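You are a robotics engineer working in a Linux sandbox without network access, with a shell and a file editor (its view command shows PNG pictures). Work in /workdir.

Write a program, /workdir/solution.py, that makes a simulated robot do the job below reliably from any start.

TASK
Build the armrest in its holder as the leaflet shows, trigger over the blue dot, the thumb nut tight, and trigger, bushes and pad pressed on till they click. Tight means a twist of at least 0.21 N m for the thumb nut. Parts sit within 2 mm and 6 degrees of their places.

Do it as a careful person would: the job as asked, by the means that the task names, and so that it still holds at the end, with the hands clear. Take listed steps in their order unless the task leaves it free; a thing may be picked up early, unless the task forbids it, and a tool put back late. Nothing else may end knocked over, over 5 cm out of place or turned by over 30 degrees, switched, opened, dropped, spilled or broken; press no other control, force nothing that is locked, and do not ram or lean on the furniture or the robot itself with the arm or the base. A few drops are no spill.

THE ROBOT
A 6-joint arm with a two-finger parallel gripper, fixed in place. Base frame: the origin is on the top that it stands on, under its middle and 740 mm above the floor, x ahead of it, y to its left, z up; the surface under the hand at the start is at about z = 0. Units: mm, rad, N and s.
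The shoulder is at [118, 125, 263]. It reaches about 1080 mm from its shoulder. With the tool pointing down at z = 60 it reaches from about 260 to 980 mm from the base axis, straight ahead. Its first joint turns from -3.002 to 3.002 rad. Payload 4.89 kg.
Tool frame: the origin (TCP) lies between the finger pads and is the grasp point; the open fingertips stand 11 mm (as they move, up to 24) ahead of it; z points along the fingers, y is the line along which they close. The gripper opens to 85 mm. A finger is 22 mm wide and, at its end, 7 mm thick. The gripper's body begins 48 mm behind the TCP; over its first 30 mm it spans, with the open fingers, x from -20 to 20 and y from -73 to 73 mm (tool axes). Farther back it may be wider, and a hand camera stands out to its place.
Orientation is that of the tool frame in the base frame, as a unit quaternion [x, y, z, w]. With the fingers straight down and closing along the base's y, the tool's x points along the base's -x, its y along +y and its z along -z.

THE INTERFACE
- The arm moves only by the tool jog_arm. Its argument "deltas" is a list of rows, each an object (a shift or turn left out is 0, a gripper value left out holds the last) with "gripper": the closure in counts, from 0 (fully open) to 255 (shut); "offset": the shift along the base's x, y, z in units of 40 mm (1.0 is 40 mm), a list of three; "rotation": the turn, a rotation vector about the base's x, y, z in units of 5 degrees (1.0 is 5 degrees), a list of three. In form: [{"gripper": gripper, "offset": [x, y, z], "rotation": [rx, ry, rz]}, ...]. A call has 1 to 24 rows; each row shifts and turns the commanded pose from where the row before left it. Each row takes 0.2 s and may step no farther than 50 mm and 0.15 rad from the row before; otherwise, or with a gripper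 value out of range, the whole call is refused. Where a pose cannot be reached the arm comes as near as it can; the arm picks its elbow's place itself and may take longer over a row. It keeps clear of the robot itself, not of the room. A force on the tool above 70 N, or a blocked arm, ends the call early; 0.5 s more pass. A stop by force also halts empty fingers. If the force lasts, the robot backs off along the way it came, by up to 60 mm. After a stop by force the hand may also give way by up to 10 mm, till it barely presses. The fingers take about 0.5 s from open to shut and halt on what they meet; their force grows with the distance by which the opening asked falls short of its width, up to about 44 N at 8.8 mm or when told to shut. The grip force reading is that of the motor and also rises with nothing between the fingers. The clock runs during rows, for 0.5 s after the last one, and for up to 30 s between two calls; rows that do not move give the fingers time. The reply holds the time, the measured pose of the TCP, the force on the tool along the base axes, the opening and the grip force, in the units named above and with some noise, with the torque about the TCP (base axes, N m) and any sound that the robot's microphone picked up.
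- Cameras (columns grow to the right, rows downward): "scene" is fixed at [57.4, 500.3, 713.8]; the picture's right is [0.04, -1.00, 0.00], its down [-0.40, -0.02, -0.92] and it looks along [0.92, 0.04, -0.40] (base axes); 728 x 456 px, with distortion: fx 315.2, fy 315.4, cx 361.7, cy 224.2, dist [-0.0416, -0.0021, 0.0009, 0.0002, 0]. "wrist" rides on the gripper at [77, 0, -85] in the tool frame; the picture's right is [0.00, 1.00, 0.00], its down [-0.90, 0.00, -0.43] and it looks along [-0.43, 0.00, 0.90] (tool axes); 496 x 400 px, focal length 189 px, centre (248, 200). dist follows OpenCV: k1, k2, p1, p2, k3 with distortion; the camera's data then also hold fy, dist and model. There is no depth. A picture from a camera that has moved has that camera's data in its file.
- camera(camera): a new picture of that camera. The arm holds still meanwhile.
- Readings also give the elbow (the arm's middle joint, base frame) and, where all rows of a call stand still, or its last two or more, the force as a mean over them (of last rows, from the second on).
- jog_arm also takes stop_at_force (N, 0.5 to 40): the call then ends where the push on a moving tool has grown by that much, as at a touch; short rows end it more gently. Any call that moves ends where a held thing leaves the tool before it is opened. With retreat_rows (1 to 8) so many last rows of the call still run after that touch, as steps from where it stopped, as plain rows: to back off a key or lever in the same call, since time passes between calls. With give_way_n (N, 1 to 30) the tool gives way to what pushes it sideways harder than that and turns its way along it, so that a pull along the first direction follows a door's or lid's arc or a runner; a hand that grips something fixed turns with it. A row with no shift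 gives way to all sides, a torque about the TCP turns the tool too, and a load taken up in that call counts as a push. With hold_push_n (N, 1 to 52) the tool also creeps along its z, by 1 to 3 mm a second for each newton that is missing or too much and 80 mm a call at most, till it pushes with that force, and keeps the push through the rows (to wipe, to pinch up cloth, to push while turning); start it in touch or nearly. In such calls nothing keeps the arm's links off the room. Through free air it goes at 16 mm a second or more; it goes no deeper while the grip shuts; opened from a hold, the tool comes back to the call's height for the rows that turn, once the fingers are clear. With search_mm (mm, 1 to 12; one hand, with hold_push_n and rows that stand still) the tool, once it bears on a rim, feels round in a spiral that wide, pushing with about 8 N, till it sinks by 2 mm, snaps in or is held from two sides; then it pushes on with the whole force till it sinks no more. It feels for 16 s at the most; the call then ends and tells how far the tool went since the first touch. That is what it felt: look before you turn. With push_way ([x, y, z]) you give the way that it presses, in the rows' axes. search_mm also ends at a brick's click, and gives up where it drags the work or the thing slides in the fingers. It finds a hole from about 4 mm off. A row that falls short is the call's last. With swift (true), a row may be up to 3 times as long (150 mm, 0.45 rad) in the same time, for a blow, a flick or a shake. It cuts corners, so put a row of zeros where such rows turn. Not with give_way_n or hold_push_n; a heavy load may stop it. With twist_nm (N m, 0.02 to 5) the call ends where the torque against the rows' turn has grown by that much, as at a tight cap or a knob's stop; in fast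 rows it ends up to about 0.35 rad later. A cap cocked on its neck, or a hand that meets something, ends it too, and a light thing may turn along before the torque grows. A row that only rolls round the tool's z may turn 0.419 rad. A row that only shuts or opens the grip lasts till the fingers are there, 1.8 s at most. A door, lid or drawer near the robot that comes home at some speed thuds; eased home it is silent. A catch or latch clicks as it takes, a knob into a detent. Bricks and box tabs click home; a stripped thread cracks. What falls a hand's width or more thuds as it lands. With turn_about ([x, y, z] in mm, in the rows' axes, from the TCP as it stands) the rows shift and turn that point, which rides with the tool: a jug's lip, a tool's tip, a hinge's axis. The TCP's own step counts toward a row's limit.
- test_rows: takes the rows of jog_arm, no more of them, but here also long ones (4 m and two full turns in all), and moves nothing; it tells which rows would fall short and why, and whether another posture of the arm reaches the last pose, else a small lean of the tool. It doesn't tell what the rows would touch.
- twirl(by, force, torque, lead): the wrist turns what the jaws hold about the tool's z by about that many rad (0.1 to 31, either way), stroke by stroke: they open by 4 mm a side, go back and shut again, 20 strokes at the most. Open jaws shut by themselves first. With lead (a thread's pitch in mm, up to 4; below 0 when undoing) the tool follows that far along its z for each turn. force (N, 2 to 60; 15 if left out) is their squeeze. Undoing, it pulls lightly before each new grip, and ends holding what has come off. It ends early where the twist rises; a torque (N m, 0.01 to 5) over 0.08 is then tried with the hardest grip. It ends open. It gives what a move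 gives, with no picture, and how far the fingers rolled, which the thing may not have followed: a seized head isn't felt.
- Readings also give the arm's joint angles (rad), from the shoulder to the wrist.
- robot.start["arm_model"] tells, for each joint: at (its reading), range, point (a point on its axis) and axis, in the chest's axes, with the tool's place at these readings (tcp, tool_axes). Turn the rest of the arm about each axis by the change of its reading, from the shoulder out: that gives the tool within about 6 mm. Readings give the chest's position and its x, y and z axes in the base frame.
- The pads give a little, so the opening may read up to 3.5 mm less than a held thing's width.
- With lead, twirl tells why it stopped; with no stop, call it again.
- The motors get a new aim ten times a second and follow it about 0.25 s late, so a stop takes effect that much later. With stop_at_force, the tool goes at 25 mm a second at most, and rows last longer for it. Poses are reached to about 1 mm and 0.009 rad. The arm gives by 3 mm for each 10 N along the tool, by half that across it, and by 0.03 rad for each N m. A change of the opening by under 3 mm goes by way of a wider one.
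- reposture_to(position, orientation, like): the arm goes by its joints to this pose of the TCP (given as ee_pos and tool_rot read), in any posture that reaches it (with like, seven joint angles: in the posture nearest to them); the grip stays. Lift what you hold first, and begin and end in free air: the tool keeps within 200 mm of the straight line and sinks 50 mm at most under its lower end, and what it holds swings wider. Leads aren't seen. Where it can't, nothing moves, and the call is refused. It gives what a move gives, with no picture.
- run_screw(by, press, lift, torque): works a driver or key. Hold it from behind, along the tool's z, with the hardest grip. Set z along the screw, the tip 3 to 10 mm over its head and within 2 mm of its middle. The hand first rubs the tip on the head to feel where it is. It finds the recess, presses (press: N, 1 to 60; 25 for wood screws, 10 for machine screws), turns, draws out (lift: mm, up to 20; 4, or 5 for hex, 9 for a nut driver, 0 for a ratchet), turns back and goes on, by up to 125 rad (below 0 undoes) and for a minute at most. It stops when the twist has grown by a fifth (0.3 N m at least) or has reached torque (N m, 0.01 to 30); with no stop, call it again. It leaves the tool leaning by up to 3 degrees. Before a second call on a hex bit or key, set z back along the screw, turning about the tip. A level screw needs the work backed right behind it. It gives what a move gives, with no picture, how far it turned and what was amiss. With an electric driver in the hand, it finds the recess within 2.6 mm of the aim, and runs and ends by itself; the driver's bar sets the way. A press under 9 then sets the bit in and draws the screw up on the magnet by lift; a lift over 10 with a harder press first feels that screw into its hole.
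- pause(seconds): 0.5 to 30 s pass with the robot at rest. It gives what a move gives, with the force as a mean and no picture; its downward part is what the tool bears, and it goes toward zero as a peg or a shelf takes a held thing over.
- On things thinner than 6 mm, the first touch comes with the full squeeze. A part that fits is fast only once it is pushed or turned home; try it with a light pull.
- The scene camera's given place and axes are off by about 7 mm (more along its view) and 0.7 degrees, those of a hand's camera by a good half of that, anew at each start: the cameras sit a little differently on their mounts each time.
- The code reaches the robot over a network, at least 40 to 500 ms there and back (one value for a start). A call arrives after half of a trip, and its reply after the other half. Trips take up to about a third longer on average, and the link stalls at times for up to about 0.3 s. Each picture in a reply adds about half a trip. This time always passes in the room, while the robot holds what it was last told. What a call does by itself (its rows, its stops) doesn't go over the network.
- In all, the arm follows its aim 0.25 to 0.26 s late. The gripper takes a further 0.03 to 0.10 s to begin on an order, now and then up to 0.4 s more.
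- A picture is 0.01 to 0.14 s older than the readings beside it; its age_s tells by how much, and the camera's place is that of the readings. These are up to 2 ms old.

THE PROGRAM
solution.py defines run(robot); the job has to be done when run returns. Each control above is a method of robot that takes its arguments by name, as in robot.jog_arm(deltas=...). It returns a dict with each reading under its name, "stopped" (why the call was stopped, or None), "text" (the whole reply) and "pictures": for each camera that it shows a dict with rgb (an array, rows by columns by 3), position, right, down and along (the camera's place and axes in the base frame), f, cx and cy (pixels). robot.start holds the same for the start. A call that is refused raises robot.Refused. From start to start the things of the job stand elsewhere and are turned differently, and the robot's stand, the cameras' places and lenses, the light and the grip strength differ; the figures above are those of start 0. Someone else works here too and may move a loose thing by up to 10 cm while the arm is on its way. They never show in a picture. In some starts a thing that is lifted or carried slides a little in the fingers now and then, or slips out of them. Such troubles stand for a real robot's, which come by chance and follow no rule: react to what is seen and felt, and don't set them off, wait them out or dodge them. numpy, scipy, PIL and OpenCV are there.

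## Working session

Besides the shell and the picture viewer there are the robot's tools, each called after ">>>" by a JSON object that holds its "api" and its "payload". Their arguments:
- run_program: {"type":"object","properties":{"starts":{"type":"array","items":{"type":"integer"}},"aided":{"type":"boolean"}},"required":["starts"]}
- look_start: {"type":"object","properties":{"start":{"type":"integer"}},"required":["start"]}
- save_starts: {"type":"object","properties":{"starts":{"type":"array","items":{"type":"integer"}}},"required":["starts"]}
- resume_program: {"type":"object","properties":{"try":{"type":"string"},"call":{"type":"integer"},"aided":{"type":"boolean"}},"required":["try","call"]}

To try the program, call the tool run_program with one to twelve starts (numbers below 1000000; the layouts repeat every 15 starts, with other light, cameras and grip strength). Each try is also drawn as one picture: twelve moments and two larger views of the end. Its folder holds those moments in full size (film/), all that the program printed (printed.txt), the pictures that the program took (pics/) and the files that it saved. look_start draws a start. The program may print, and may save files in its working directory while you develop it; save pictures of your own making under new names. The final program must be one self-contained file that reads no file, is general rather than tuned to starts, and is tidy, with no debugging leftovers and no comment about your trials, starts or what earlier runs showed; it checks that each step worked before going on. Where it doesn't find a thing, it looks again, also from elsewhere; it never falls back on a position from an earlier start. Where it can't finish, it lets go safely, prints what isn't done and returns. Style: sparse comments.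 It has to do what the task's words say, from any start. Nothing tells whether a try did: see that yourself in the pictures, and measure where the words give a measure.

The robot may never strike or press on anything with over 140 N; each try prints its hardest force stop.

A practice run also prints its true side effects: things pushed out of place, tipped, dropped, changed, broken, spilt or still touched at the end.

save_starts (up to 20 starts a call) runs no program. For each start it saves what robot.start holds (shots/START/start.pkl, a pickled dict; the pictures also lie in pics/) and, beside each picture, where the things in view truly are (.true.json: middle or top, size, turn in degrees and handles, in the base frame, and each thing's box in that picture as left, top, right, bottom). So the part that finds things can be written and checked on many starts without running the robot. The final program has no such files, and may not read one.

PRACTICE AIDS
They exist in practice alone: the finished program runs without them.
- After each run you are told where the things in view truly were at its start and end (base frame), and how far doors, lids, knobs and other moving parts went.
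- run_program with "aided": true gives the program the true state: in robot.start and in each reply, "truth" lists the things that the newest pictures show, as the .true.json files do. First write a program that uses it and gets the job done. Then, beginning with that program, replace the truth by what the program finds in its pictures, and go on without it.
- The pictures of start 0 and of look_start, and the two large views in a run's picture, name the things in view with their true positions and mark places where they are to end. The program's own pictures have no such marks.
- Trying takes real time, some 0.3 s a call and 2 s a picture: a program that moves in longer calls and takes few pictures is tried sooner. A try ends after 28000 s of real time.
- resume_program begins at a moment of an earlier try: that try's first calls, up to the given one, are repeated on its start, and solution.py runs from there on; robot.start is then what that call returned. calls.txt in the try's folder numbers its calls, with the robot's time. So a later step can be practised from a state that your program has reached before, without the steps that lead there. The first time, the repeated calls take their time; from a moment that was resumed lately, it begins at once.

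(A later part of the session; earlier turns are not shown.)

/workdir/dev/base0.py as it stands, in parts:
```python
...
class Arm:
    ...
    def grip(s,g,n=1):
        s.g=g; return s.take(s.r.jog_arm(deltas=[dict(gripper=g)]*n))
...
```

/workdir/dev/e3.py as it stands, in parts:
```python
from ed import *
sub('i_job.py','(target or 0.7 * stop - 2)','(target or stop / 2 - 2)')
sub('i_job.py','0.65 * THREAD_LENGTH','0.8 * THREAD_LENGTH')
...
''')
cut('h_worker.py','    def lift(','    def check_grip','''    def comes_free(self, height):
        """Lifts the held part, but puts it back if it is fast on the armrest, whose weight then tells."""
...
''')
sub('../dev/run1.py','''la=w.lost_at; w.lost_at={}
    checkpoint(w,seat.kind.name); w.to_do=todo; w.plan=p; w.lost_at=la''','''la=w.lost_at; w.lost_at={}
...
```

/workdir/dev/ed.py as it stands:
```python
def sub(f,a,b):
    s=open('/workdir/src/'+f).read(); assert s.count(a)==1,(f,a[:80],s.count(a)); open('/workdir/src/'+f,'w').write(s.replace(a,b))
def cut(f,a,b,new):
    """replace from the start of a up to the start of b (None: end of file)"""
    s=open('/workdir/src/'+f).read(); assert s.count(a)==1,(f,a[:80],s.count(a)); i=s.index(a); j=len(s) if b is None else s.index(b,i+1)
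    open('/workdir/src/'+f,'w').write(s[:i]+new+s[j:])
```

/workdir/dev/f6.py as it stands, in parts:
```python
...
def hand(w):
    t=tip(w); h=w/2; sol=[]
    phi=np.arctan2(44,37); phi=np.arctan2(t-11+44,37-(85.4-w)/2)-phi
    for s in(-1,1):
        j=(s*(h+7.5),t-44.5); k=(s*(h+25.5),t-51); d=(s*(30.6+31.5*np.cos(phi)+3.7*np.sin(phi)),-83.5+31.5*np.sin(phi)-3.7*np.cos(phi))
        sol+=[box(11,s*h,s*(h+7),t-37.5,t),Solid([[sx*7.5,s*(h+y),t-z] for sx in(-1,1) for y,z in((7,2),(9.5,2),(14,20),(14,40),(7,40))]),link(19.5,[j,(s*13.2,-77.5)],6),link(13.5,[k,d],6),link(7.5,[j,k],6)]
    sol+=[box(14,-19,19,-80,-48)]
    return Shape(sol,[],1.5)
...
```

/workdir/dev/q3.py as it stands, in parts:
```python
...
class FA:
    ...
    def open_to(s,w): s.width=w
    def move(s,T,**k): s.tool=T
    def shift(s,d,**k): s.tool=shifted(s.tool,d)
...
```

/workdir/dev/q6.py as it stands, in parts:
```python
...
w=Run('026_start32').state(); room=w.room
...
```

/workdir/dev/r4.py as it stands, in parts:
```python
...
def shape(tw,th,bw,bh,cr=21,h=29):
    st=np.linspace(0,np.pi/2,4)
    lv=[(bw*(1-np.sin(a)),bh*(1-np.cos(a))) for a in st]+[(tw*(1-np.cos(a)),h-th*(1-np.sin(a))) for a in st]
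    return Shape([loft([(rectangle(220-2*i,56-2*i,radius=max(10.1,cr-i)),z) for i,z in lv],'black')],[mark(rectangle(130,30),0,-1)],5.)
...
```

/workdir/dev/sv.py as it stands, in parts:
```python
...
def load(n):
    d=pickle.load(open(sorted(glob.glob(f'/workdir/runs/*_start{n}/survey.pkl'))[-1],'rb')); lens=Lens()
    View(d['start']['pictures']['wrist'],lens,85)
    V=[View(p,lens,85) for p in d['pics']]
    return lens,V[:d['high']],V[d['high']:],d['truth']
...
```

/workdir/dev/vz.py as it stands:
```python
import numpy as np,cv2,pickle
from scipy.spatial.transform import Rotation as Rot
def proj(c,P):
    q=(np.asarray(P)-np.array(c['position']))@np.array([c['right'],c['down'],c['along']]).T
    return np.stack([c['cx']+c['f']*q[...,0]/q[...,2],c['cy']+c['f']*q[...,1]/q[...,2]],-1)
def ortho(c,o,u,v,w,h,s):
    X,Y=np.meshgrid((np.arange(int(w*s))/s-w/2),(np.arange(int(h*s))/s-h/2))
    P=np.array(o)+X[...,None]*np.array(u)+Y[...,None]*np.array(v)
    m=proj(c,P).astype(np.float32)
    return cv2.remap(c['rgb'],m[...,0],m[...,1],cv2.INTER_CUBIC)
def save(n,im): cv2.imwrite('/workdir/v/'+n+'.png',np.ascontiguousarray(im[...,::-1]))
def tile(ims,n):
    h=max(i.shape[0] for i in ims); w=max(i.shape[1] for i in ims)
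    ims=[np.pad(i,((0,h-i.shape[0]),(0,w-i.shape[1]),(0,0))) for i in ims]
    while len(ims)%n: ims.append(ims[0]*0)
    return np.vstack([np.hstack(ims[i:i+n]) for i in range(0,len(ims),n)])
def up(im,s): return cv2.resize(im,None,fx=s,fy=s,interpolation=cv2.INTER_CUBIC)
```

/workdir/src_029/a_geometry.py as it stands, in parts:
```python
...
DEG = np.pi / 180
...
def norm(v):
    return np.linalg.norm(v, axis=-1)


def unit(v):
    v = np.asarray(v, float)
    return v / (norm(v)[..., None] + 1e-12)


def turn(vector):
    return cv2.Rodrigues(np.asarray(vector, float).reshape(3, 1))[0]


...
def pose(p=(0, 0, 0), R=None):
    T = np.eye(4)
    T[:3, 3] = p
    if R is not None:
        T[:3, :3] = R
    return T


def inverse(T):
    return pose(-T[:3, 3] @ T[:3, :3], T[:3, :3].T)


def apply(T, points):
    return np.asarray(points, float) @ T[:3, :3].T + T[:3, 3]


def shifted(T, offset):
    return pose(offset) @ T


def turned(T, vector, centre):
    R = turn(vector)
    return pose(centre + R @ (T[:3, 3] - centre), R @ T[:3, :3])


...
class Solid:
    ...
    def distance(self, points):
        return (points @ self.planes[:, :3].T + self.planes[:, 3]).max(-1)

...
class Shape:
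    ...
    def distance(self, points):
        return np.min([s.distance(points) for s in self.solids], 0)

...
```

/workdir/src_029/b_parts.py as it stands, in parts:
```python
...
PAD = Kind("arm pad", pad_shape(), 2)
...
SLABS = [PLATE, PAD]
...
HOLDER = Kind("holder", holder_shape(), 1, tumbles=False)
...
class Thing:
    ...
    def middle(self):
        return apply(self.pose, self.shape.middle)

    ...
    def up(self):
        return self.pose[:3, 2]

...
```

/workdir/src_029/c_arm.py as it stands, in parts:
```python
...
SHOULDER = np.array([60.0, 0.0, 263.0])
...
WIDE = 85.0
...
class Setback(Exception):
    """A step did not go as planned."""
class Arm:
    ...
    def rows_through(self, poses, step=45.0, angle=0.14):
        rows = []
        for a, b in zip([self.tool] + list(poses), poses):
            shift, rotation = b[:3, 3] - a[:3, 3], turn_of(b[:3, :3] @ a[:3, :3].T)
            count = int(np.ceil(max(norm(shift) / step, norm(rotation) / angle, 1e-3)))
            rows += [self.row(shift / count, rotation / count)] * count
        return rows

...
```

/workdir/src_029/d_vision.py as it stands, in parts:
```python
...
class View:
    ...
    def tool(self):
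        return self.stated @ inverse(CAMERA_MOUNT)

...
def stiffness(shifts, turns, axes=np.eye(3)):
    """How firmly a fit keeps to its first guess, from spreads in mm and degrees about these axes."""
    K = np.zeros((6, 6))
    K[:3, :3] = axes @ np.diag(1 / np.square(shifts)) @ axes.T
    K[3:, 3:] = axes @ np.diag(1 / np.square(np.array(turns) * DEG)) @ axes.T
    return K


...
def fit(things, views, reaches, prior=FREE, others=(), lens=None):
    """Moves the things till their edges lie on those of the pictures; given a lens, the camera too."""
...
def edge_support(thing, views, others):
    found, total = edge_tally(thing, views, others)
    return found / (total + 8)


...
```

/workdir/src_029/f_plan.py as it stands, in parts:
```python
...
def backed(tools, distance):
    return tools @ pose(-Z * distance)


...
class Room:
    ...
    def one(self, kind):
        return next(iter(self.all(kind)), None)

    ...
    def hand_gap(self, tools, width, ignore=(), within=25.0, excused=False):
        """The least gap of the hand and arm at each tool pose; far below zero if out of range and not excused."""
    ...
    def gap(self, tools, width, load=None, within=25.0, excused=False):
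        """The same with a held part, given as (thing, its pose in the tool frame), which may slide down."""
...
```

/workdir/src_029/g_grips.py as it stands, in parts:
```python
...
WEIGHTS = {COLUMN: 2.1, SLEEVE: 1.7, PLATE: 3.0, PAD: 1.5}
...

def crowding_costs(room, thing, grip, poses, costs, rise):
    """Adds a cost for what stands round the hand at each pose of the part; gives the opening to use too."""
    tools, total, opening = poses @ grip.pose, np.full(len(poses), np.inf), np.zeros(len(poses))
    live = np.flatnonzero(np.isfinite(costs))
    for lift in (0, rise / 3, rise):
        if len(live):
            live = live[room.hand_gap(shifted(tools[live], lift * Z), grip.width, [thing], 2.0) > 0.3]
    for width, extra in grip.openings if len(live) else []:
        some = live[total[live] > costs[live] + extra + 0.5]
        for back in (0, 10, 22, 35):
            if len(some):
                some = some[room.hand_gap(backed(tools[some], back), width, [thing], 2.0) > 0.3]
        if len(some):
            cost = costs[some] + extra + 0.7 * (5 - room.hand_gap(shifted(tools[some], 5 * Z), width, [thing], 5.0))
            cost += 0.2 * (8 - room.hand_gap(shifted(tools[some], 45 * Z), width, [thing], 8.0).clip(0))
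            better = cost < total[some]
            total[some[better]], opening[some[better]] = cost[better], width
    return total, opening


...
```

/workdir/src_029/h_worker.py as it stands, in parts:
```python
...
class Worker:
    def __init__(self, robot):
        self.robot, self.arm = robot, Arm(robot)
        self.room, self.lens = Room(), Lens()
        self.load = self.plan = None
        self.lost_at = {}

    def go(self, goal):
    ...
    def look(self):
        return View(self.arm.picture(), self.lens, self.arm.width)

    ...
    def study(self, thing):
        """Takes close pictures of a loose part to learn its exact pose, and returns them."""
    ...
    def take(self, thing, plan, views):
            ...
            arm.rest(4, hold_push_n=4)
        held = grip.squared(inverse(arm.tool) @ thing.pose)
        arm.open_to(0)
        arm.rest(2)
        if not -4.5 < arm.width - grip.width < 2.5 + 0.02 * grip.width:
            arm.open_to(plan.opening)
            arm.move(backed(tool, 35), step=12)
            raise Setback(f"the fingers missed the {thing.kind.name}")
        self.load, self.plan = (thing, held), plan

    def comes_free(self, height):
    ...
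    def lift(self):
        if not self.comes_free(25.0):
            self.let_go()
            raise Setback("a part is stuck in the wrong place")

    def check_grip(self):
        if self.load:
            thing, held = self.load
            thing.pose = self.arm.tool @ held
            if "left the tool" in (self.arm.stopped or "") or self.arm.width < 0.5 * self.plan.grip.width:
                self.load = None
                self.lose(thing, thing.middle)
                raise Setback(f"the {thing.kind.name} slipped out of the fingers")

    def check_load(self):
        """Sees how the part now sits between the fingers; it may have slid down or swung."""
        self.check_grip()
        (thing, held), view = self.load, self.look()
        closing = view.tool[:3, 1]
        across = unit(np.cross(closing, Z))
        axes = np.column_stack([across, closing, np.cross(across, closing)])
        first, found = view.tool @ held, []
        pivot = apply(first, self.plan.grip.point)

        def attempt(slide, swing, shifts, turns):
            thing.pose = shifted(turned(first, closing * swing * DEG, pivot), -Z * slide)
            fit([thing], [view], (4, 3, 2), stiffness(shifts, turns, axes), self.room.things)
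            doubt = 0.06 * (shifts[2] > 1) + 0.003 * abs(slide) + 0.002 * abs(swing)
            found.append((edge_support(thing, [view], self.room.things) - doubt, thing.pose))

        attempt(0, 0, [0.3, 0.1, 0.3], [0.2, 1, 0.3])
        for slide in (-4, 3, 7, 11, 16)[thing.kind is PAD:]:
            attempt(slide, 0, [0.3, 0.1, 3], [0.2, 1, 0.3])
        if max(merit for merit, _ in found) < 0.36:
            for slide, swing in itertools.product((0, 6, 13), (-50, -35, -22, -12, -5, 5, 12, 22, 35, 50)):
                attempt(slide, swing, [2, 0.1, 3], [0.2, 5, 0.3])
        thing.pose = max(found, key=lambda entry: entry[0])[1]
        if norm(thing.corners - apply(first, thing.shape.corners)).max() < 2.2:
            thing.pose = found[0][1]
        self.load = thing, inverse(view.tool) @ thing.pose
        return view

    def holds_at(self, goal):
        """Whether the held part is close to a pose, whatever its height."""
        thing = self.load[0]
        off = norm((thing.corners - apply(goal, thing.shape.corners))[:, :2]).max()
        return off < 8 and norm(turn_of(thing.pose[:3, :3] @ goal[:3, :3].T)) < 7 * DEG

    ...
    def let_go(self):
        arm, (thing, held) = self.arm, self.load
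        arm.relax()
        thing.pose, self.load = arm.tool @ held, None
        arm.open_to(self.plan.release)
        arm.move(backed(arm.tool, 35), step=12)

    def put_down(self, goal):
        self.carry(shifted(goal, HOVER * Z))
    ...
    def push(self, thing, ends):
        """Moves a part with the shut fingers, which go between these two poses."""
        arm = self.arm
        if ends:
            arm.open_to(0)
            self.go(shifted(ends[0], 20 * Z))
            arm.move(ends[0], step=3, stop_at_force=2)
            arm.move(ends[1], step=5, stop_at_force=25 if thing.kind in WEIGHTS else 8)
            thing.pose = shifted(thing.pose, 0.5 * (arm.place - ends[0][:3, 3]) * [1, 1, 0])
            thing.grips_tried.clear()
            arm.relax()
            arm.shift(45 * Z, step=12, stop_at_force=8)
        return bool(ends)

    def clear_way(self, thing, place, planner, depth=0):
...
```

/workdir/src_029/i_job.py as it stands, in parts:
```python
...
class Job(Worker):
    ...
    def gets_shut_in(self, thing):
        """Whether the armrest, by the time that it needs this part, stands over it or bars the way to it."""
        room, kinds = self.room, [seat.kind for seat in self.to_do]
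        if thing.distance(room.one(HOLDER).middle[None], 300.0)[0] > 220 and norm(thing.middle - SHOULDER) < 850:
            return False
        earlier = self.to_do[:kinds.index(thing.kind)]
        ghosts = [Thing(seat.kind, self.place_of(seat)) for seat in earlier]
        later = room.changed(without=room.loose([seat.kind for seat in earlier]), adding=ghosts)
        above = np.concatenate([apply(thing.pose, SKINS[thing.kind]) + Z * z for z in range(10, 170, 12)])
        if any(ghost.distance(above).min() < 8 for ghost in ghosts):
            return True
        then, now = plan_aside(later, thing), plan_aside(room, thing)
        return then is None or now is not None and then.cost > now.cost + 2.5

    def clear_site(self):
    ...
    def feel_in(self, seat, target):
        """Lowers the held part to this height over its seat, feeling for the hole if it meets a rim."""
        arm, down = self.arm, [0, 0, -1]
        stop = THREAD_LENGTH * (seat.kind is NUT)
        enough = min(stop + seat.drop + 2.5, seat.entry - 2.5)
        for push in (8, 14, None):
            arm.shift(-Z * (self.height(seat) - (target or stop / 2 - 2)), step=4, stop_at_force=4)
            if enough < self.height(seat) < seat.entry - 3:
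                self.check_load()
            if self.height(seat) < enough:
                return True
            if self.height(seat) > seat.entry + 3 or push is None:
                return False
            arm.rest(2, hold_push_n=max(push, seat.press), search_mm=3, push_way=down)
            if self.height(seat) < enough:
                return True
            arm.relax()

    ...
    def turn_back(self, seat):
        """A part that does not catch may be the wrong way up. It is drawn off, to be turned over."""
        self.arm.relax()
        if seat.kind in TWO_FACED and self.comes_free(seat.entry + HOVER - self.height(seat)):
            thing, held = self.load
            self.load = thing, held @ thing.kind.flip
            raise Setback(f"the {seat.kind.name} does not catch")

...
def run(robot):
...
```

```bash
cd /workdir && sed -n 1,45p src/g_grips.py; cat dev/harness.py dev/run1.py dev/mkd.sh dev/mk.sh dev/ed.py dev/lg.sh
```

```text
# ---------------------------------------------------------------- planning grips

class Grip:
    """A way to hold a part. The fingers lean from straight down about their closing line, reach past the
    point by depth and may stand aside of it. An exact grip is good enough to build the part in."""

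    def __init__(self, kind, point, closing, width, lean, depth, aside, cost, exact):
        approach = turn(closing * lean * DEG) @ (np.cross(closing, X) if closing[2] else -Z)
        axes = np.column_stack([np.cross(closing, approach), closing, approach])
        self.pose = pose(point + approach * (depth - fingertip(width)) + aside * axes[:, 0], axes)
        self.kind, self.point, self.width, self.cost, self.exact = kind, np.array(point), width, cost, exact

    def clears(self, width, distances):
        centres, radii, _ = hand_balls(width)
        points = spread(np.array([backed(self.pose, distance) for distance in distances]), centres)
        return (self.kind.shape.distance(points.reshape(-1, 3)).reshape(points.shape[:2]) - radii).min() > 0.3

    def openings(self):
        """The openings with which the hand gets round the part itself, each with a cost."""
        options = [(min(WIDE, self.width + spare), cost) for spare, cost in [(18, 0), (11, 0.5), (6, 2)]]
        fits = self.clears(self.width + 2, [0])
        return [(width, cost) for width, cost in options if fits and self.clears(width, [0, 10, 22, 35])]

    def likeness(self, other):
        """A cost for being like a grip that has failed."""
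        return (self.width == other.width) * (0.5 + (self.point == other.point).all()) + (self is other)

    def squared(self, held):
        """The part's pose in the tool frame once the fingers have centred it."""
        point = apply(held, self.point)
        return shifted(turned(held, turn_of(turn_between(held[:3, :3] @ self.pose[:3, 1], Y)), point), -Y * point[1])


def grips_for(kind):
    """Points, depths and side steps come as {value: cost}."""

    def family(closing, width, points, depths, asides=None, limit=105, exact=-1, cost=0.0, least=0):
        leans = [lean for lean in range(-limit, limit + 1, 15) if abs(lean) >= least and lean > -180]
        options = itertools.product(points.items(), depths.items(), (asides or {0: 0}).items(), leans,
                                    (1, -1) if kind.symmetry == 1 else (1,))
        return [Grip(kind, [x, 0, z], side * closing, width, lean, depth, aside, cost + c1 + c2 + c3,
                     abs(lean) <= exact and abs(x) < 30 and not (aside and kind is NUT))


# ======== dev harness
import pickle as _pk, time as _tm, os as _os, re as _re, traceback as _tb, io as _io
_KINDS={k.name:k for k in PARTS+[HOLDER,PARTS_BOARD,SLEEVE_BOARD,LEAFLET,TIN,CARTON,STAND]}
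_LOG=[None]
def log(*a):
    if _LOG[0] is None: _LOG[0]=open('log.txt','a')
    with np.printoptions(precision=2,suppress=True,linewidth=200): print(*a,file=_LOG[0],flush=True)
_CAP=2700
class TimeUp(BaseException): pass
class Logged:
    def __init__(s,robot,n=0):
        s._r=robot; s.start=robot.start; s.Refused=robot.Refused; s.n=n; s.truth=robot.start.get('truth')
    def __getattr__(s,name):
        f=getattr(s._r,name)
        def call(**k):
            o=f(**k); s.n+=1
            if (o.get('clock') or 0)>_CAP: raise TimeUp()
            if o.get('truth'): s.truth=o['truth']
            if name=='camera': log(f'#{s.n} camera',k['camera']); return o
            d=k.get('deltas'); a={x:(np.round(v,2).tolist() if not isinstance(v,str) else v) for x,v in k.items() if x!='deltas'}
            ds='' if d is None else f"{len(d)}r d={np.round(40*np.sum([r.get('offset',[0,0,0]) for r in d],0),1).tolist()} g{d[-1].get('gripper')}"
            extra=' | '.join(l for l in o['text'].split('\n') if l.strip() and l!=o.get('stopped') and not _re.match(r'\s*(clock|joints allow|stopped in|ee_pos|tool_rot|ft_force|torque|width|grasp_force|joint angles|elbow|chest|truth)',l))
            log(f"#{s.n} {name if name!='jog_arm' else ''} {ds} {a or ''} -> t{o.get('clock')} p{o.get('ee_pos')} F{o.get('ft_force')} w{o.get('width')} gf{o.get('grasp_force')} {'STOP '+str(o['stopped'])[:70] if o.get('stopped') else ''} | {extra[:400]}")
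            return o
        return call
class _P(_pk.Pickler):
    def persistent_id(s,o):
        if isinstance(o,Kind): return 'K'+o.name
        if isinstance(o,Shape):
            for k in _KINDS.values():
                if k.shape is o: return 'S'+k.name
        if isinstance(o,Logged): return 'R'
    def reducer_override(s,o):
        if type(o).__name__ in globals() and type(o) is globals()[type(o).__name__] and hasattr(o,'__dict__') and not isinstance(o,type) and type(o).__module__==Thing.__module__:
            return (dict,([('__cls__',type(o).__name__)],),None,None,iter(o.__dict__.items()))
        return NotImplemented
def _revive(o,memo):
    if id(o) in memo: return memo[id(o)]
    if isinstance(o,dict) and '__cls__' in o:
        r=object.__new__(globals()[o['__cls__']]); memo[id(o)]=r
        for k,v in o.items():
            if k!='__cls__': setattr(r,k,_revive(v,memo))
        if isinstance(r,Thing): r.grips_tried=[]
        return r
    if isinstance(o,list):
        r=[]; memo[id(o)]=r; r+=[_revive(v,memo) for v in o]; return r
    if isinstance(o,tuple): return tuple(_revive(v,memo) for v in o)
    if isinstance(o,dict): return {k:_revive(v,memo) for k,v in o.items()}
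    return o
def dump(o,name):
    with open(name,'wb') as f: _P(f).dump(o)
def undump(name,robot=None):
    class U(_pk.Unpickler):
        def persistent_load(s,i): return robot if i=='R' else _KINDS[i[1:]] if i[0]=='K' else _KINDS[i[1:]].shape
    raw=U(open(name,'rb')).load()
    return _revive(raw,{})
def checkpoint(w,tag):
    n=w.arm.robot.n; r=w.arm.reply; w.arm.reply={k:v for k,v in r.items() if k!='pictures'}
    dump(w,f'ck_{n}.pkl'); log(f'==== checkpoint {tag} after call {n}  cpu {_tm.process_time():.0f}')
def restore(path,robot):
    n=int(_re.search(r'ck_(\d+)',path).group(1)); L=Logged(robot,n); w=undump(path,L)
    if 'ee_pos' in robot.start: w.arm.note(robot.start)
    return w
def pp(T):
    return f"{np.round(T[:3,3],2).tolist()} up{np.round(np.degrees(T[:2,2]),1).tolist()}{'+' if T[2,2]>0 else '-'} yaw{np.degrees(np.arctan2(T[1,0],T[0,0])):.1f}"
def overlay(things,views,name,others=(),scale=3,half=70):
    ims=[]
    for v in views:
        c=v.project(things[0].middle); r=int(max(half/2,things[0].shape.radius*v.f/norm(v.eye-things[0].middle)*1.2+8)); sc=400/(2*r)
        M=np.array([[sc,0,200-sc*c[0]],[0,sc,200-sc*c[1]]]); im=cv2.warpAffine(v.rgb,M,(400,400),flags=cv2.INTER_CUBIC)
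        for t in things:
            _,P,_o=edge_points(t,v,others)
            for p in (v.project(P) if len(P) else []): cv2.circle(im,tuple(np.round((p*sc+M[:,2])*8).astype(int)),6,(255,0,0) if t is things[0] else (255,255,0),-1,cv2.LINE_AA,3)
        ims.append(im)
    cv2.imwrite(name+'.png',np.hstack(ims)[...,::-1])

_RESUME=None
def _desc(a):
    if isinstance(a,Thing): return f'<{a.kind.name} {pp(a.pose)}>'
    if isinstance(a,Kind): return a.name
    if isinstance(a,Seat): return f'seat({a.kind.name},{a.x})'
    if isinstance(a,Plan):
        g=a.grip; s=a.start@g.pose; e=a.goal@g.pose
        ln=lambda T: round(np.degrees(np.arccos(np.clip(-T[2,2],-1,1))))
        return f'Plan(c{a.cost:.1f} w{g.width} pt{g.point.tolist()} tcp{np.round(g.pose[:3,3],1).tolist()} lean{ln(s)}/{ln(e)} open{a.opening}/{a.release} goal{pp(a.goal)})'
    if isinstance(a,np.ndarray): return pp(a) if a.shape==(4,4) else str(np.round(a,1).tolist()) if a.size<7 else f'arr{a.shape}'
    if isinstance(a,(list,tuple)): return f'[{len(a)}]' if len(a)>3 or any(isinstance(x,View) for x in a) else '['+','.join(_desc(x) for x in a)+']'
    if isinstance(a,(float,np.floating)): return f'{a:.2f}'
    if isinstance(a,(int,bool,str,np.bool_)) or a is None: return str(a)
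    return type(a).__name__
_DEPTH=[0]
def _trace(owner,name,after=None,quiet=False):
    f=getattr(owner,name) if not isinstance(owner,dict) else owner[name]
    def g(*a,**k):
        args=a[1:] if not isinstance(owner,dict) else a
        if not quiet: log('  '*_DEPTH[0]+f'> {name}',' '.join(_desc(x) for x in args))
        _DEPTH[0]+=1; t0=_tm.process_time()
        try: r=f(*a,**k)
        except Setback as e:
            _DEPTH[0]-=1; log('  '*_DEPTH[0]+f'! {name} SETBACK {e}'); raise
        except Exception as e:
            _DEPTH[0]-=1
            if not getattr(e,'seen',0): e.seen=1; log('!! BUG',_tb.format_exc()); print('BUG',name,repr(e)[:100])
            raise
        _DEPTH[0]-=1
        x=after(r,*a) if after else ''
        log('  '*_DEPTH[0]+f'< {name}',_desc(r),x or '',f'cpu{_tm.process_time()-t0:.0f}')
        return r
    if isinstance(owner,dict): owner[name]=g
    else: setattr(owner,name,g)
def _n(w): return '%03d'%w.arm.robot.n
def _a_recog(r,w,t,views,*a):
    overlay([t],views,f'o{_n(w)}_recog',w.room.things); return _desc(t)+f' support {edge_support(t,views,w.room.things):.2f}'
def _a_load(r,w):
    t,h=w.load; overlay([t],[r],f'o{_n(w)}_load',w.room.things); return f'held {pp(h)} nominal {pp(inverse(w.plan.grip.pose))} support {edge_support(t,[r],w.room.things):.2f}'
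def _a_sits(r,w,t,seat,*a):
    overlay([t],_LAST[0],f'o{_n(w)}_sits',w.room.things); return _desc(t)+' off'+str(np.round(t.middle-apply(w.place_of(seat),t.shape.middle),1).tolist())+f' support {edge_support(t,_LAST[0],w.room.things):.2f}'
_LAST=[None]
def _a_around(r,*a): _LAST[0]=r
def _a_survey(r,w):
    log('walls',w.room.walls,'lens',w.lens.correction[:3,3])
    for t in w.room.things: log('   ',_desc(t))
def _a_step(r,w,seat):
    print(f'{seat.kind.name}@{w.arm.reply["clock"]:.0f}',end=' ')
for _nm in 'push study take put_down set_aside clear_way seek insert feel_in press_home tighten try_step recover clear_site let_go lose undone comes_free turn_back'.split():
    if hasattr(Job,_nm): _trace(Job,_nm)
_trace(Job,'recognise',_a_recog,True); _trace(Job,'check_load',_a_load,True); _trace(Job,'sits',_a_sits); _trace(Job,'survey',_a_survey)
_trace(Job,'look_around',_a_around,True); _trace(Job,'plan_build',None,True); _trace(Job,'height',None,True)
_trace(Job,'follow',lambda r,w,b,*a:_desc(b),True); _trace(Job,'find_dot',lambda r,w,*a:f'{w.dot_seen} '+_desc(w.room.one(HOLDER)),True)
_trace(globals(),'plan_aside',None,True)
_do=Job.do_step
def _do_step(w,seat):
    w.arm.rest(1); p,w.plan=w.plan,None; todo=w.to_do; w.to_do=[LEAFLET_STEPS.index(s) for s in todo]; la=w.lost_at; w.lost_at={}
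    gs,w.goes=w.goes,None; dn=w.done; w.done=[(t,LEAFLET_STEPS.index(s)) for t,s in dn]
    checkpoint(w,seat.kind.name); w.to_do=todo; w.plan=p; w.lost_at=la; w.goes=gs; w.done=dn
    _do(w,seat); _a_step(None,w,seat)
Job.do_step=_do_step
_run=run
def run(robot):
    try:
        if _RESUME:
            w=restore(_RESUME,robot); w.to_do=[LEAFLET_STEPS[i] for i in w.to_do]; w.goes=collections.Counter(); w.disturbed=False
            w.done=[(t,LEAFLET_STEPS[i]) for t,i in getattr(w,'done',[])]
            Job.survey=lambda s:None; fd=Job.find_dot; Job.find_dot=lambda s,v: v and fd(s,v)
            Job.__new__=staticmethod(lambda c,*a:w); Job.__init__=lambda s,r:None
            _run(w.robot)
        else: _run(Logged(robot))
    except TimeUp: print('TIME UP')
    except Exception:
        log(_tb.format_exc()); print(_tb.format_exc()[-600:])
    print('cpu',round(_tm.process_time()))
#!/bin/bash
# dev build; optional: RUNPREFIX CALL to resume
cd /workdir; dev/mk.sh dev/harness.py dev/run1.py
if [ -n "$1" ]; then d=$(ls -d /workdir/runs/$1* | tail -1); echo "_RESUME='$d/ck_$2.pkl'" >> solution.py; fi
python3 -c "import solution"
#!/bin/bash
# usage: mk.sh [extra dev files]  -> solution.py
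cd /workdir; cat src/[a-y]_*.py "$@" > solution.py
def sub(f,a,b):
    s=open('/workdir/src/'+f).read(); assert s.count(a)==1,(f,a[:80],s.count(a)); open('/workdir/src/'+f,'w').write(s.replace(a,b))
def cut(f,a,b,new):
    """replace from the start of a up to the start of b (None: end of file)"""
    s=open('/workdir/src/'+f).read(); assert s.count(a)==1,(f,a[:80],s.count(a)); i=s.index(a); j=len(s) if b is None else s.index(b,i+1)
    open('/workdir/src/'+f,'w').write(s[:i]+new+s[j:])
#!/bin/bash
f=$(ls -d /workdir/runs/$1* | tail -1)/log.txt
grep -v -e 'camera wrist' -e '< look_around' -e '< let_go' -e '> let_go' -e '< take None' -e '< put_down None' $f | sed -e 's/| *joints allow[^|]*//; s/joints allow[^|]*//; s/STOP stopped in row \([0-9]*\): the force on the tool changed[^|]*/STOPF\1/; s/, /,/g; s/stop_at_force/saf/; s/mean force:/mF/; s/^ *//; s/-\?0\.0\([],]\)/0\1/g; s/\([0-9]\)\.0\([],]\)/\1\2/g; s/ cpu0$//; s/ | *$//; s/ gf0\.[0-9]//; s/ | mF \[[^]]*\]//; s/up\[0,0\]+//g; s/  */ /g; s/^\(#[0-9]*\) /\1 /' | cut -c1-${2:-200}
```

```bash
cd /workdir && cat dev/rp.py dev/u2.py dev/q3.py
```

```text
# helpers to replay logged looks
import sys,glob,json,re,os; sys.path.insert(0,'/workdir'); sys.path.insert(0,'/workdir/dev')
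import solution as S
from solution import *
from vz import save,tile,up,ortho
S.log=lambda *a:None
def loadview(f,lens,width=85.4):
    j=json.load(open(f[:-4]+'.json')); j['rgb']=cv2.imread(f)[...,::-1].copy(); return View(j,lens,width)
class Run:
    def __init__(s,prefix):
        s.d=sorted(glob.glob('/workdir/runs/'+prefix+'*'))[-1]+'/'; s.lines=open(s.d+'log.txt').read().split('\n')
        fs=sorted(glob.glob(s.d+'pics/*_wrist.png'),key=lambda f:int(f.split('/')[-1].split('_')[0]))
        s.cams=[]; w=85.4
        for i,l in enumerate(s.lines):
            m=re.search(r' w([\d.]+) gf',l)
            if m: w=float(m.group(1))
            m=re.match(r'#(\d+) camera',l)
            if m: s.cams.append((i,int(m.group(1)),w))
        s.files=fs[len(fs)-len(s.cams):]
        s.cks=sorted(int(re.search(r'ck_(\d+)',f).group(1)) for f in glob.glob(s.d+'ck_*.pkl'))
    def state(s,call=0):
        c=[k for k in s.cks if k<=call] or s.cks[:1]
        return undump(s.d+f'ck_{c[-1]}.pkl')
    def views_before(s,line,n,lens):
        idx=[k for k,c in enumerate(s.cams) if c[0]<line][-n:]
        return [loadview(s.files[k],lens,s.cams[k][2]) for k in idx]
    def events(s,pat):
        call=0
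        for i,l in enumerate(s.lines):
            m=re.match(r'#(\d+)',l)
            if m: call=int(m.group(1))
            if re.search(pat,l): yield i,call,l
def parse_pose(l):
    m=re.search(r'(\[[^\]]*\]) up(\[[^\]]*\])([+-]) yaw([-\d.]+)',l)
    p=eval(m.group(1)); u=np.radians(eval(m.group(2))); z=np.r_[u,(1 if m.group(3)=='+' else -1)*np.sqrt(max(0,1-u@u))]
    a=np.radians(float(m.group(4))); h=np.array([np.cos(a),np.sin(a),0])
    x=unit(h-Z*(h@z)/z[2]) if abs(z[2])>1e-3 else h
    return pose(p,np.column_stack([x,np.cross(z,x),z]))
from rp import *
import time
def cases():
    r=Run('029_start48'); w=r.state(100); w.room.things=[t for t in w.room.things if t.kind is not COLUMN and not(t.kind in(PLATE,PLUNGER))]
    H=w.room.one(HOLDER).pose
    for i,c,l in list(r.events('< recognise False <column'))[:6]:
        yield 'col%d'%c,w,r.views_before(i,2,w.lens),COLUMN,parse_pose(l)
    r=Run('029_start49'); w=r.state(315); w.room.things.remove(w.room.one(WASHER))
    for i,c,l in list(r.events('< sits False <washer'))[:1]+list(r.events('< recognise.*<washer .823'))[:1]:
        yield 'wash%d'%c,w,r.views_before(i,2,w.lens),WASHER,pose([755.5,-389.3,154.2])
if __name__=='__main__':
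  ims=[]
  for name,w,V,kind,T in cases():
    rng=np.random.default_rng(1); out=[]; t0=time.time()
    for _ in range(150):
        s,a=(6,8) if kind is COLUMN else (9,35)
        t=Thing(kind,T); t.pose=shifted(turned(T,rng.normal(0,a*DEG,3),t.middle),rng.normal(0,s,3))
        re_=reaches_for(t,V)
        fit([t],V,(1.5*re_[0],)+re_,FREE,w.room.things); f,n=edge_tally(t,V,w.room.things)
        out.append((f-0.3*n,f/(n+8),t))
    out.sort(key=lambda e:-e[0])
    print(name,round(time.time()-t0,1),[(round(a),round(b,2)) for a,b,_ in out[:8]],S._desc(out[0][2]),flush=True)
    S.overlay([out[0][2]],V,'/tmp/o',w.room.things); ims.append(cv2.imread('/tmp/o.png')[...,::-1])
  save('a',tile(ims,2))
# dry run of the planning logic
import sys,time; sys.path.insert(0,'/workdir')
import solution as S
from solution import *
S.log=lambda *a:None
class FA:
    def __init__(s): s.tool=pose([550,0,300],DOWN); s.width=85.; s.clicks=0; s.counts=0; s.stopped=None
    place=property(lambda s:s.tool[:3,3])
    def relax(s): pass
    def open_to(s,w): s.width=w
    def move(s,T,**k): s.tool=T
    def shift(s,d,**k): s.tool=shifted(s.tool,d)
class Dry(Job):
    def __init__(s,room): s.room=room; s.to_do=list(LEAFLET_STEPS); s.dot_seen=True; s.lost_at={}; s.arm=FA(); s.load=None; s.out=[]; s.done=[]; s.disturbed=False; s.goes=collections.Counter()
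    def go(s,goal):
        if plan_path(s.room,s.arm.tool,goal,s.arm.width,s.load) is None: s.out.append('NOPATH')
        s.arm.tool=goal
    def study(s,t):
        s.arm.width=85.
        v=plan_views(s.room,s.arm.tool,t.middle,115+.6*t.shape.radius,2)
        if len(v)<2: s.out.append('NOVIEW')
        for T in v: s.go(T)
        return [1]
    def take(s,t,plan,views):
        t.pose=plan.start; s.go(backed(t.pose@plan.grip.pose,35)); s.arm.tool=shifted(t.pose@plan.grip.pose,25*Z); s.arm.width=plan.grip.width; s.load=t,inverse(plan.grip.pose); s.plan=plan
    def put_down(s,goal):
        t=s.load[0]; s.go(shifted(goal,HOVER*Z)@inverse(s.load[1])); t.pose=goal; t.pose=tipped_over(t) if t.kind in SLABS and t.up[2]>.2 else shifted(t.pose,-Z*t.corners[:,2].min()); t.moves+=1; s.out.append(f'aside({t.kind.name} c{s.plan.cost:.0f} {goal[:3,3].round()})'); s.load=None; s.arm.tool=backed(goal@s.plan.grip.pose,35)
    def insert(s,seat):
        s.go(shifted(s.plan.goal,(seat.entry+HOVER)*Z)@inverse(s.load[1])); s.out.append(f'{seat.kind.name[:7]}:{s.plan.cost:.0f}'); s.arm.tool=backed(s.plan.goal@s.plan.grip.pose,35)
    def press_home(s,*a): s.load=None; return True
    def lift(s): pass
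    def let_go(s): s.load=None
    def tighten(s,*a): s.load=None; return True
    def sits(s,t,seat): t.pose=s.place_of(seat); return True
    def recover(s): s.load=None; raise Setback('stuck')
    def push(s,t,e):
        if e is None: return False
        s.arm.width=0.; s.go(shifted(e[0],20*Z)); d=e[1][:3,3]-e[0][:3,3]; s.arm.tool=shifted(e[1],45*Z)
        s.out.append(f'push({t.kind.name} {d.round()} lean{np.degrees(np.arccos(-e[0][2,2])):.0f})'); t.pose=shifted(t.pose,d*.8); return True
for n in map(int,sys.argv[1:]):
    w=Dry(undump(f'/workdir/dev/rooms/{n}.pkl')['room']); t0=time.time()
    while w.to_do:
        try: S._do(w,w.to_do[0])
        except Setback as e:
            w.out.append(f'FAIL {e}'); t=w.room.loose([w.to_do[0].kind])[0]; t.pose=w.place_of(w.to_do[0]); t.built_in=True; w.to_do.pop(0)
    print(n%15,f'{time.time()-t0:.0f}s',' '.join(w.out),flush=True)
```

```bash
cd /workdir/dev && cat > e1.py <<'EOF'
from ed import *
# 1 check_load
sub('h_worker.py','''        self.load = self.plan = None
        self.lost_at = {}
''','''        self.load = self.plan = self.gripped = None
        self.lost_at, self.touched = {}, False
''')
sub('h_worker.py','''        self.load, self.plan = (thing, held), plan
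''','''        self.load, self.plan, self.gripped, self.touched = (thing, held), plan, held, False
''')
cut('h_worker.py','''    def check_load(self):''','''    def holds_at(''','''    def check_load(self):
        """Sees how the part now sits between the fingers. It may have slid down; if it is heavy
        or has touched something, it may also have swung or been pushed up."""
        self.check_grip()
        (thing, held), view = self.load, self.look()
        closing = view.tool[:3, 1]
        across = unit(np.cross(closing, Z))
        axes = np.column_stack([across, closing, np.cross(across, closing)])
        first, found, forced = view.tool @ held, [], thing.kind in WEIGHTS or self.touched

        def attempt(start, slide=0, swing=0):
            thing.pose = shifted(turned(start, closing * swing * DEG, apply(start, self.plan.grip.point)), -Z * slide)
            shifts = [2 if swing else 0.3, 0.1, 3 if slide or swing else 0.3]
            fit([thing], [view], (4, 3, 2), stiffness(shifts, [0.2, 5 if swing else 1, 0.3], axes), self.room.things)
            doubt = 0.06 * bool(found) + 0.003 * abs(slide) + 0.002 * abs(swing)
            found.append((edge_support(thing, [view], self.room.things) - doubt, thing.pose))

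        attempt(first)
        attempt(view.tool @ self.gripped)
        for slide in [3, 7, 11, 16] + [-4] * (forced and thing.kind is not PAD):
            attempt(first, slide)
        if forced and max(merit for merit, _ in found) < 0.36:
            for slide, swing in itertools.product((0, 6, 13), (-50, -35, -22, -12, -5, 5, 12, 22, 35, 50)):
                attempt(first, slide, swing)
        thing.pose = max(found, key=lambda entry: entry[0])[1]
        if norm(thing.corners - apply(first, thing.shape.corners)).max() < 2.2:
            thing.pose = found[0][1]
        self.load = thing, inverse(view.tool) @ thing.pose
        return view

''')
sub('i_job.py','''            if enough < self.height(seat) < seat.entry - 3:
                self.check_load()
''','''            self.touched = True
            if enough < self.height(seat) < seat.entry - 3:
                self.check_load()
''')
sub('i_job.py','''            self.load = thing, held @ thing.kind.flip
''','''            self.gripped = held @ thing.kind.flip
            self.load = thing, self.gripped
''')
# 2 tipping release
sub('g_grips.py','''def crowding_costs(room, thing, grip, poses, costs, rise):''','''def topples(grip, poses):
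    """Whether a flat part that is let go in these poses tips over toward the hand."""
    return (poses[..., 2, 2] > 0.2) & (poses[..., 2, 2] < 0.95) & (grip.kind in SLABS and grip.pose[2, 2] > 0.1)


def crowding_costs(room, thing, grip, poses, costs, rise):''')
sub('g_grips.py','''    for width, extra in grip.openings if len(live) else []:
''','''    for share in (0.6, 1.3):
        some = live[topples(grip, poses[live])]
        if len(some):
            gaps = room.hand_gap(backed(tools[some], share * thing.shape.radius), WIDE, [thing], 6.0)
            live = np.setdiff1d(live, some[gaps < 5])
    for width, extra in grip.openings if len(live) else []:
''')
sub('h_worker.py','''        arm.move(backed(arm.tool, 35), step=12)

    def put_down''','''        if topples(self.plan.grip, thing.pose):
            arm.open_to(WIDE)
            arm.move(backed(arm.tool, 1.3 * thing.shape.radius), step=12, rest=3)
        else:
            arm.move(backed(arm.tool, 35), step=12)

    def put_down''')
# 3 study after push
sub('h_worker.py','''            arm.shift(45 * Z, step=12, stop_at_force=8)
        return bool(ends)''','''            arm.shift(45 * Z, step=12, stop_at_force=8)
            self.study(thing)
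        return bool(ends)''')
sub('i_job.py','''        if thing.distance(room.one(HOLDER).middle[None], 300.0)[0] > 220 and norm(thing.middle - SHOULDER) < 850:
            return False''','''        away = norm((thing.middle - SHOULDER)[:2])
        if thing.distance(room.one(HOLDER).middle[None], 300.0)[0] > 220 and away < 810:
            return False''')
sub('i_job.py','''        return then is None or now is not None and then.cost > now.cost + 2.5
''','''        return then is None or now is not None and then.cost > now.cost + 2.5 or away > 950 and then.cost > 6
''')
# 4 draw in
sub('h_worker.py','''            raise Setback("a part is stuck in the wrong place")
''','''            raise Setback("a part is stuck in the wrong place")
        self.draw_in()

    def draw_in(self):
        """Brings a far part low and straight toward the base, where it stays within reach should it fall."""
        arm, outward = self.arm, (self.load[0].middle - SHOULDER) * [1, 1, 0]
        lengths = np.arange(norm(outward) - 780, 70, -50)
        for length, height, veer in itertools.product(lengths, (0, 25, 60), (0, -25, 25)):
            top, step = shifted(arm.tool, height * Z), turn(Z * veer * DEG) @ unit(outward) * -length
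            way = np.array([shifted(top, t * step) for t in np.linspace(0, 1, 20)])
            if self.room.gap(way, arm.width, self.load, 8.0).min() > 6:
                arm.run(arm.rows_through([top, way[-1]], step=30))
                return self.check_grip()
''')
sub('../dev/run1.py','''w.goes=collections.Counter(); w.disturbed=False''','''w.goes=collections.Counter(); w.disturbed=w.touched=False; w.gripped=None''')
sub('../dev/run1.py',"""'push study take""","""'draw_in push study take""")
EOF
python3 e1.py && cd .. && dev/mkd.sh && cd dev && (python3 q3.py 15 16 17 18 19 20 21 > /tmp/a.txt & python3 q3.py 22 23 24 25 26 27 28 29 > /tmp/b.txt; wait; cat /tmp/a.txt /tmp/b.txt; cat q6.py)
```

```text
0 53s aside(arm pad c1 [521. 336.   0.]) aside(sleeve c9 [309. 208.   0.]) column:0 sleeve:1 trigger:0 ball pl:6 ball pl:1 glide r:1 aside(swivel plate c23 [313. 212.  18.]) aside(swivel plate c12 [280. 423.  16.]) swivel :0 washer:2 aside(thumb nut c9 [490. 486.   3.]) thumb n:0 pad bus:0 pad bus:0 arm pad:0
1 22s push(arm pad [-120.    3.    4.] lean35) column:0 sleeve:4 aside(trigger c10 [414. 382.   0.]) trigger:0 ball pl:1 ball pl:1 glide r:1 swivel :0 washer:1 thumb n:0 pad bus:0 pad bus:0 aside(arm pad c6 [534. 292.   0.]) arm pad:0
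2 28s aside(thumb nut c1 [418. 434.   0.]) aside(sleeve c1 [592. 402.   0.]) push(arm pad [-115.  -33.    4.] lean45) aside(arm pad c6 [328. 284.   0.]) column:8 sleeve:1 trigger:0 ball pl:1 ball pl:1 glide r:1 swivel :0 washer:1 thumb n:0 pad bus:0 pad bus:0 arm pad:0
3 11s aside(ball plunger c4 [ 331. -497.    0.]) aside(ball plunger c1 [543. 521.   0.]) aside(swivel plate c1 [394. 331.   0.]) column:0 sleeve:1 trigger:1 ball pl:1 ball pl:1 glide r:1 swivel :0 washer:1 thumb n:0 aside(pad bush c4 [458. 394.   0.]) pad bus:0 pad bus:0 arm pad:0
4 31s push(arm pad [-110.   48.    4.] lean45) push(arm pad [-110.   48.    4.] lean25) aside(arm pad c1 [ 903. -195.    0.]) column:3 sleeve:2 trigger:0 ball pl:1 ball pl:1 glide r:1 swivel :1 washer:1 aside(thumb nut c2 [585. 208.   0.]) thumb n:0 pad bus:1 pad bus:0 arm pad:0
5 22s aside(thumb nut c0 [ -10. -705.    0.]) aside(arm pad c1 [ 109. -614.    0.]) column:0 sleeve:1 trigger:0 ball pl:1 ball pl:1 glide r:1 swivel :1 washer:1 thumb n:0 pad bus:0 pad bus:0 arm pad:0
6 16s aside(arm pad c8 [487. 421.   0.]) column:8 sleeve:5 trigger:0 ball pl:1 ball pl:1 glide r:1 swivel :1 washer:1 thumb n:0 pad bus:1 pad bus:0 arm pad:0
7 20s aside(pad bush c0 [752.  34.   0.]) column:0 sleeve:1 trigger:1 ball pl:1 ball pl:1 glide r:3 swivel :1 washer:1 thumb n:2 pad bus:0 pad bus:0 arm pad:0
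8 12s column:0 sleeve:1 aside(trigger c3 [475. 377.   0.]) trigger:0 ball pl:2 ball pl:1 glide r:1 swivel :0 washer:1 thumb n:0 pad bus:0 pad bus:2 arm pad:1
9 15s aside(pad bush c1 [568. 278.   0.]) column:0 sleeve:4 trigger:3 ball pl:1 ball pl:1 glide r:1 swivel :0 washer:1 thumb n:0 pad bus:0 pad bus:0 arm pad:3
10 53s aside(ball plunger c0 [455. 366.   0.]) push(arm pad [-117.  -27.    4.] lean35) push(arm pad [-117.  -27.    4.] lean25) aside(arm pad c3 [454. 186.   0.]) column:3 aside(sleeve c1 [660. 308.   0.]) sleeve:1 trigger:0 ball pl:1 ball pl:1 glide r:1 swivel :0 washer:1 thumb n:2 pad bus:0 pad bus:0 arm pad:0
11 17s aside(pad bush c0 [ 126. -602.    0.]) column:0 sleeve:1 trigger:3 ball pl:1 ball pl:1 glide r:1 swivel :0 washer:1 thumb n:0 pad bus:3 pad bus:0 aside(arm pad c5 [  66. -602.    0.]) arm pad:1
12 11s aside(arm pad c5 [538. 452.   0.]) column:5 sleeve:1 trigger:0 ball pl:3 ball pl:1 glide r:1 swivel :0 washer:1 thumb n:0 pad bus:1 pad bus:0 arm pad:0
13 16s aside(arm pad c2 [594. 470.   0.]) aside(sleeve c9 [351. 404.   0.]) column:0 sleeve:1 trigger:3 ball pl:1 ball pl:1 glide r:1 swivel :0 washer:1 thumb n:5 pad bus:0 pad bus:1 arm pad:0
14 13s aside(sleeve c9 [563. 304.   0.]) column:8 sleeve:1 trigger:0 ball pl:2 ball pl:4 glide r:1 swivel :0 washer:1 thumb n:0 pad bus:0 pad bus:0 arm pad:3
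# can each part be brought upright from each rest, anywhere?
from rp import *
import time
w=Run('026_start32').state(); room=w.room
rng=np.random.default_rng(0)
for kind in [k for k in PARTS if len(sys.argv)<2 or any(a in k.name for a in sys.argv[1:])]:
    t=room.one(kind); keep=t.pose
    for ri,rest in enumerate(kind.rests):
        out=[]
        for trial in range(3):
            spot=free_spots(room,t,3)[trial]; t.pose=shifted(pose(R=turn(Z*rng.uniform(0,6.3)))@rest,spot); seq=''; t0=time.time()
            for k in range(4):
                if (abs(t.up[2]) if kind.reversible else t.up[2])>.99: break
                p=plan_aside(room,t)
                if not p: seq+='NONE'; break
                a,b=p.start@p.grip.pose,p.goal@p.grip.pose; ln=lambda T: round(np.degrees(np.arccos(np.clip(-T[2,2],-1,1))))
                path=plan_path(room,shifted(a,25*Z),shifted(b,25*Z),p.grip.width,(t,inverse(p.grip.pose)))
                t.pose=p.goal; t.pose=shifted(t.pose,-Z*t.corners[:,2].min()); seq+=f'[c{p.cost:.0f} w{p.grip.width} x{p.grip.point[0]:.0f} {ln(a)}/{ln(b)} up{t.up[2]:.2f}{"" if path else " NOPATH"}]'
                if kind in SLABS and t.up[2]>.2: t.pose=tipped_over(t)
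            out.append(seq+f'{time.time()-t0:.0f}s')
        if ri: print(kind.name,f'{rest[2,2]:.2f}',' | '.join(out),flush=True)
    t.pose=keep
import resource; print(resource.getrusage(0).ru_maxrss/1e3,'MB')
```

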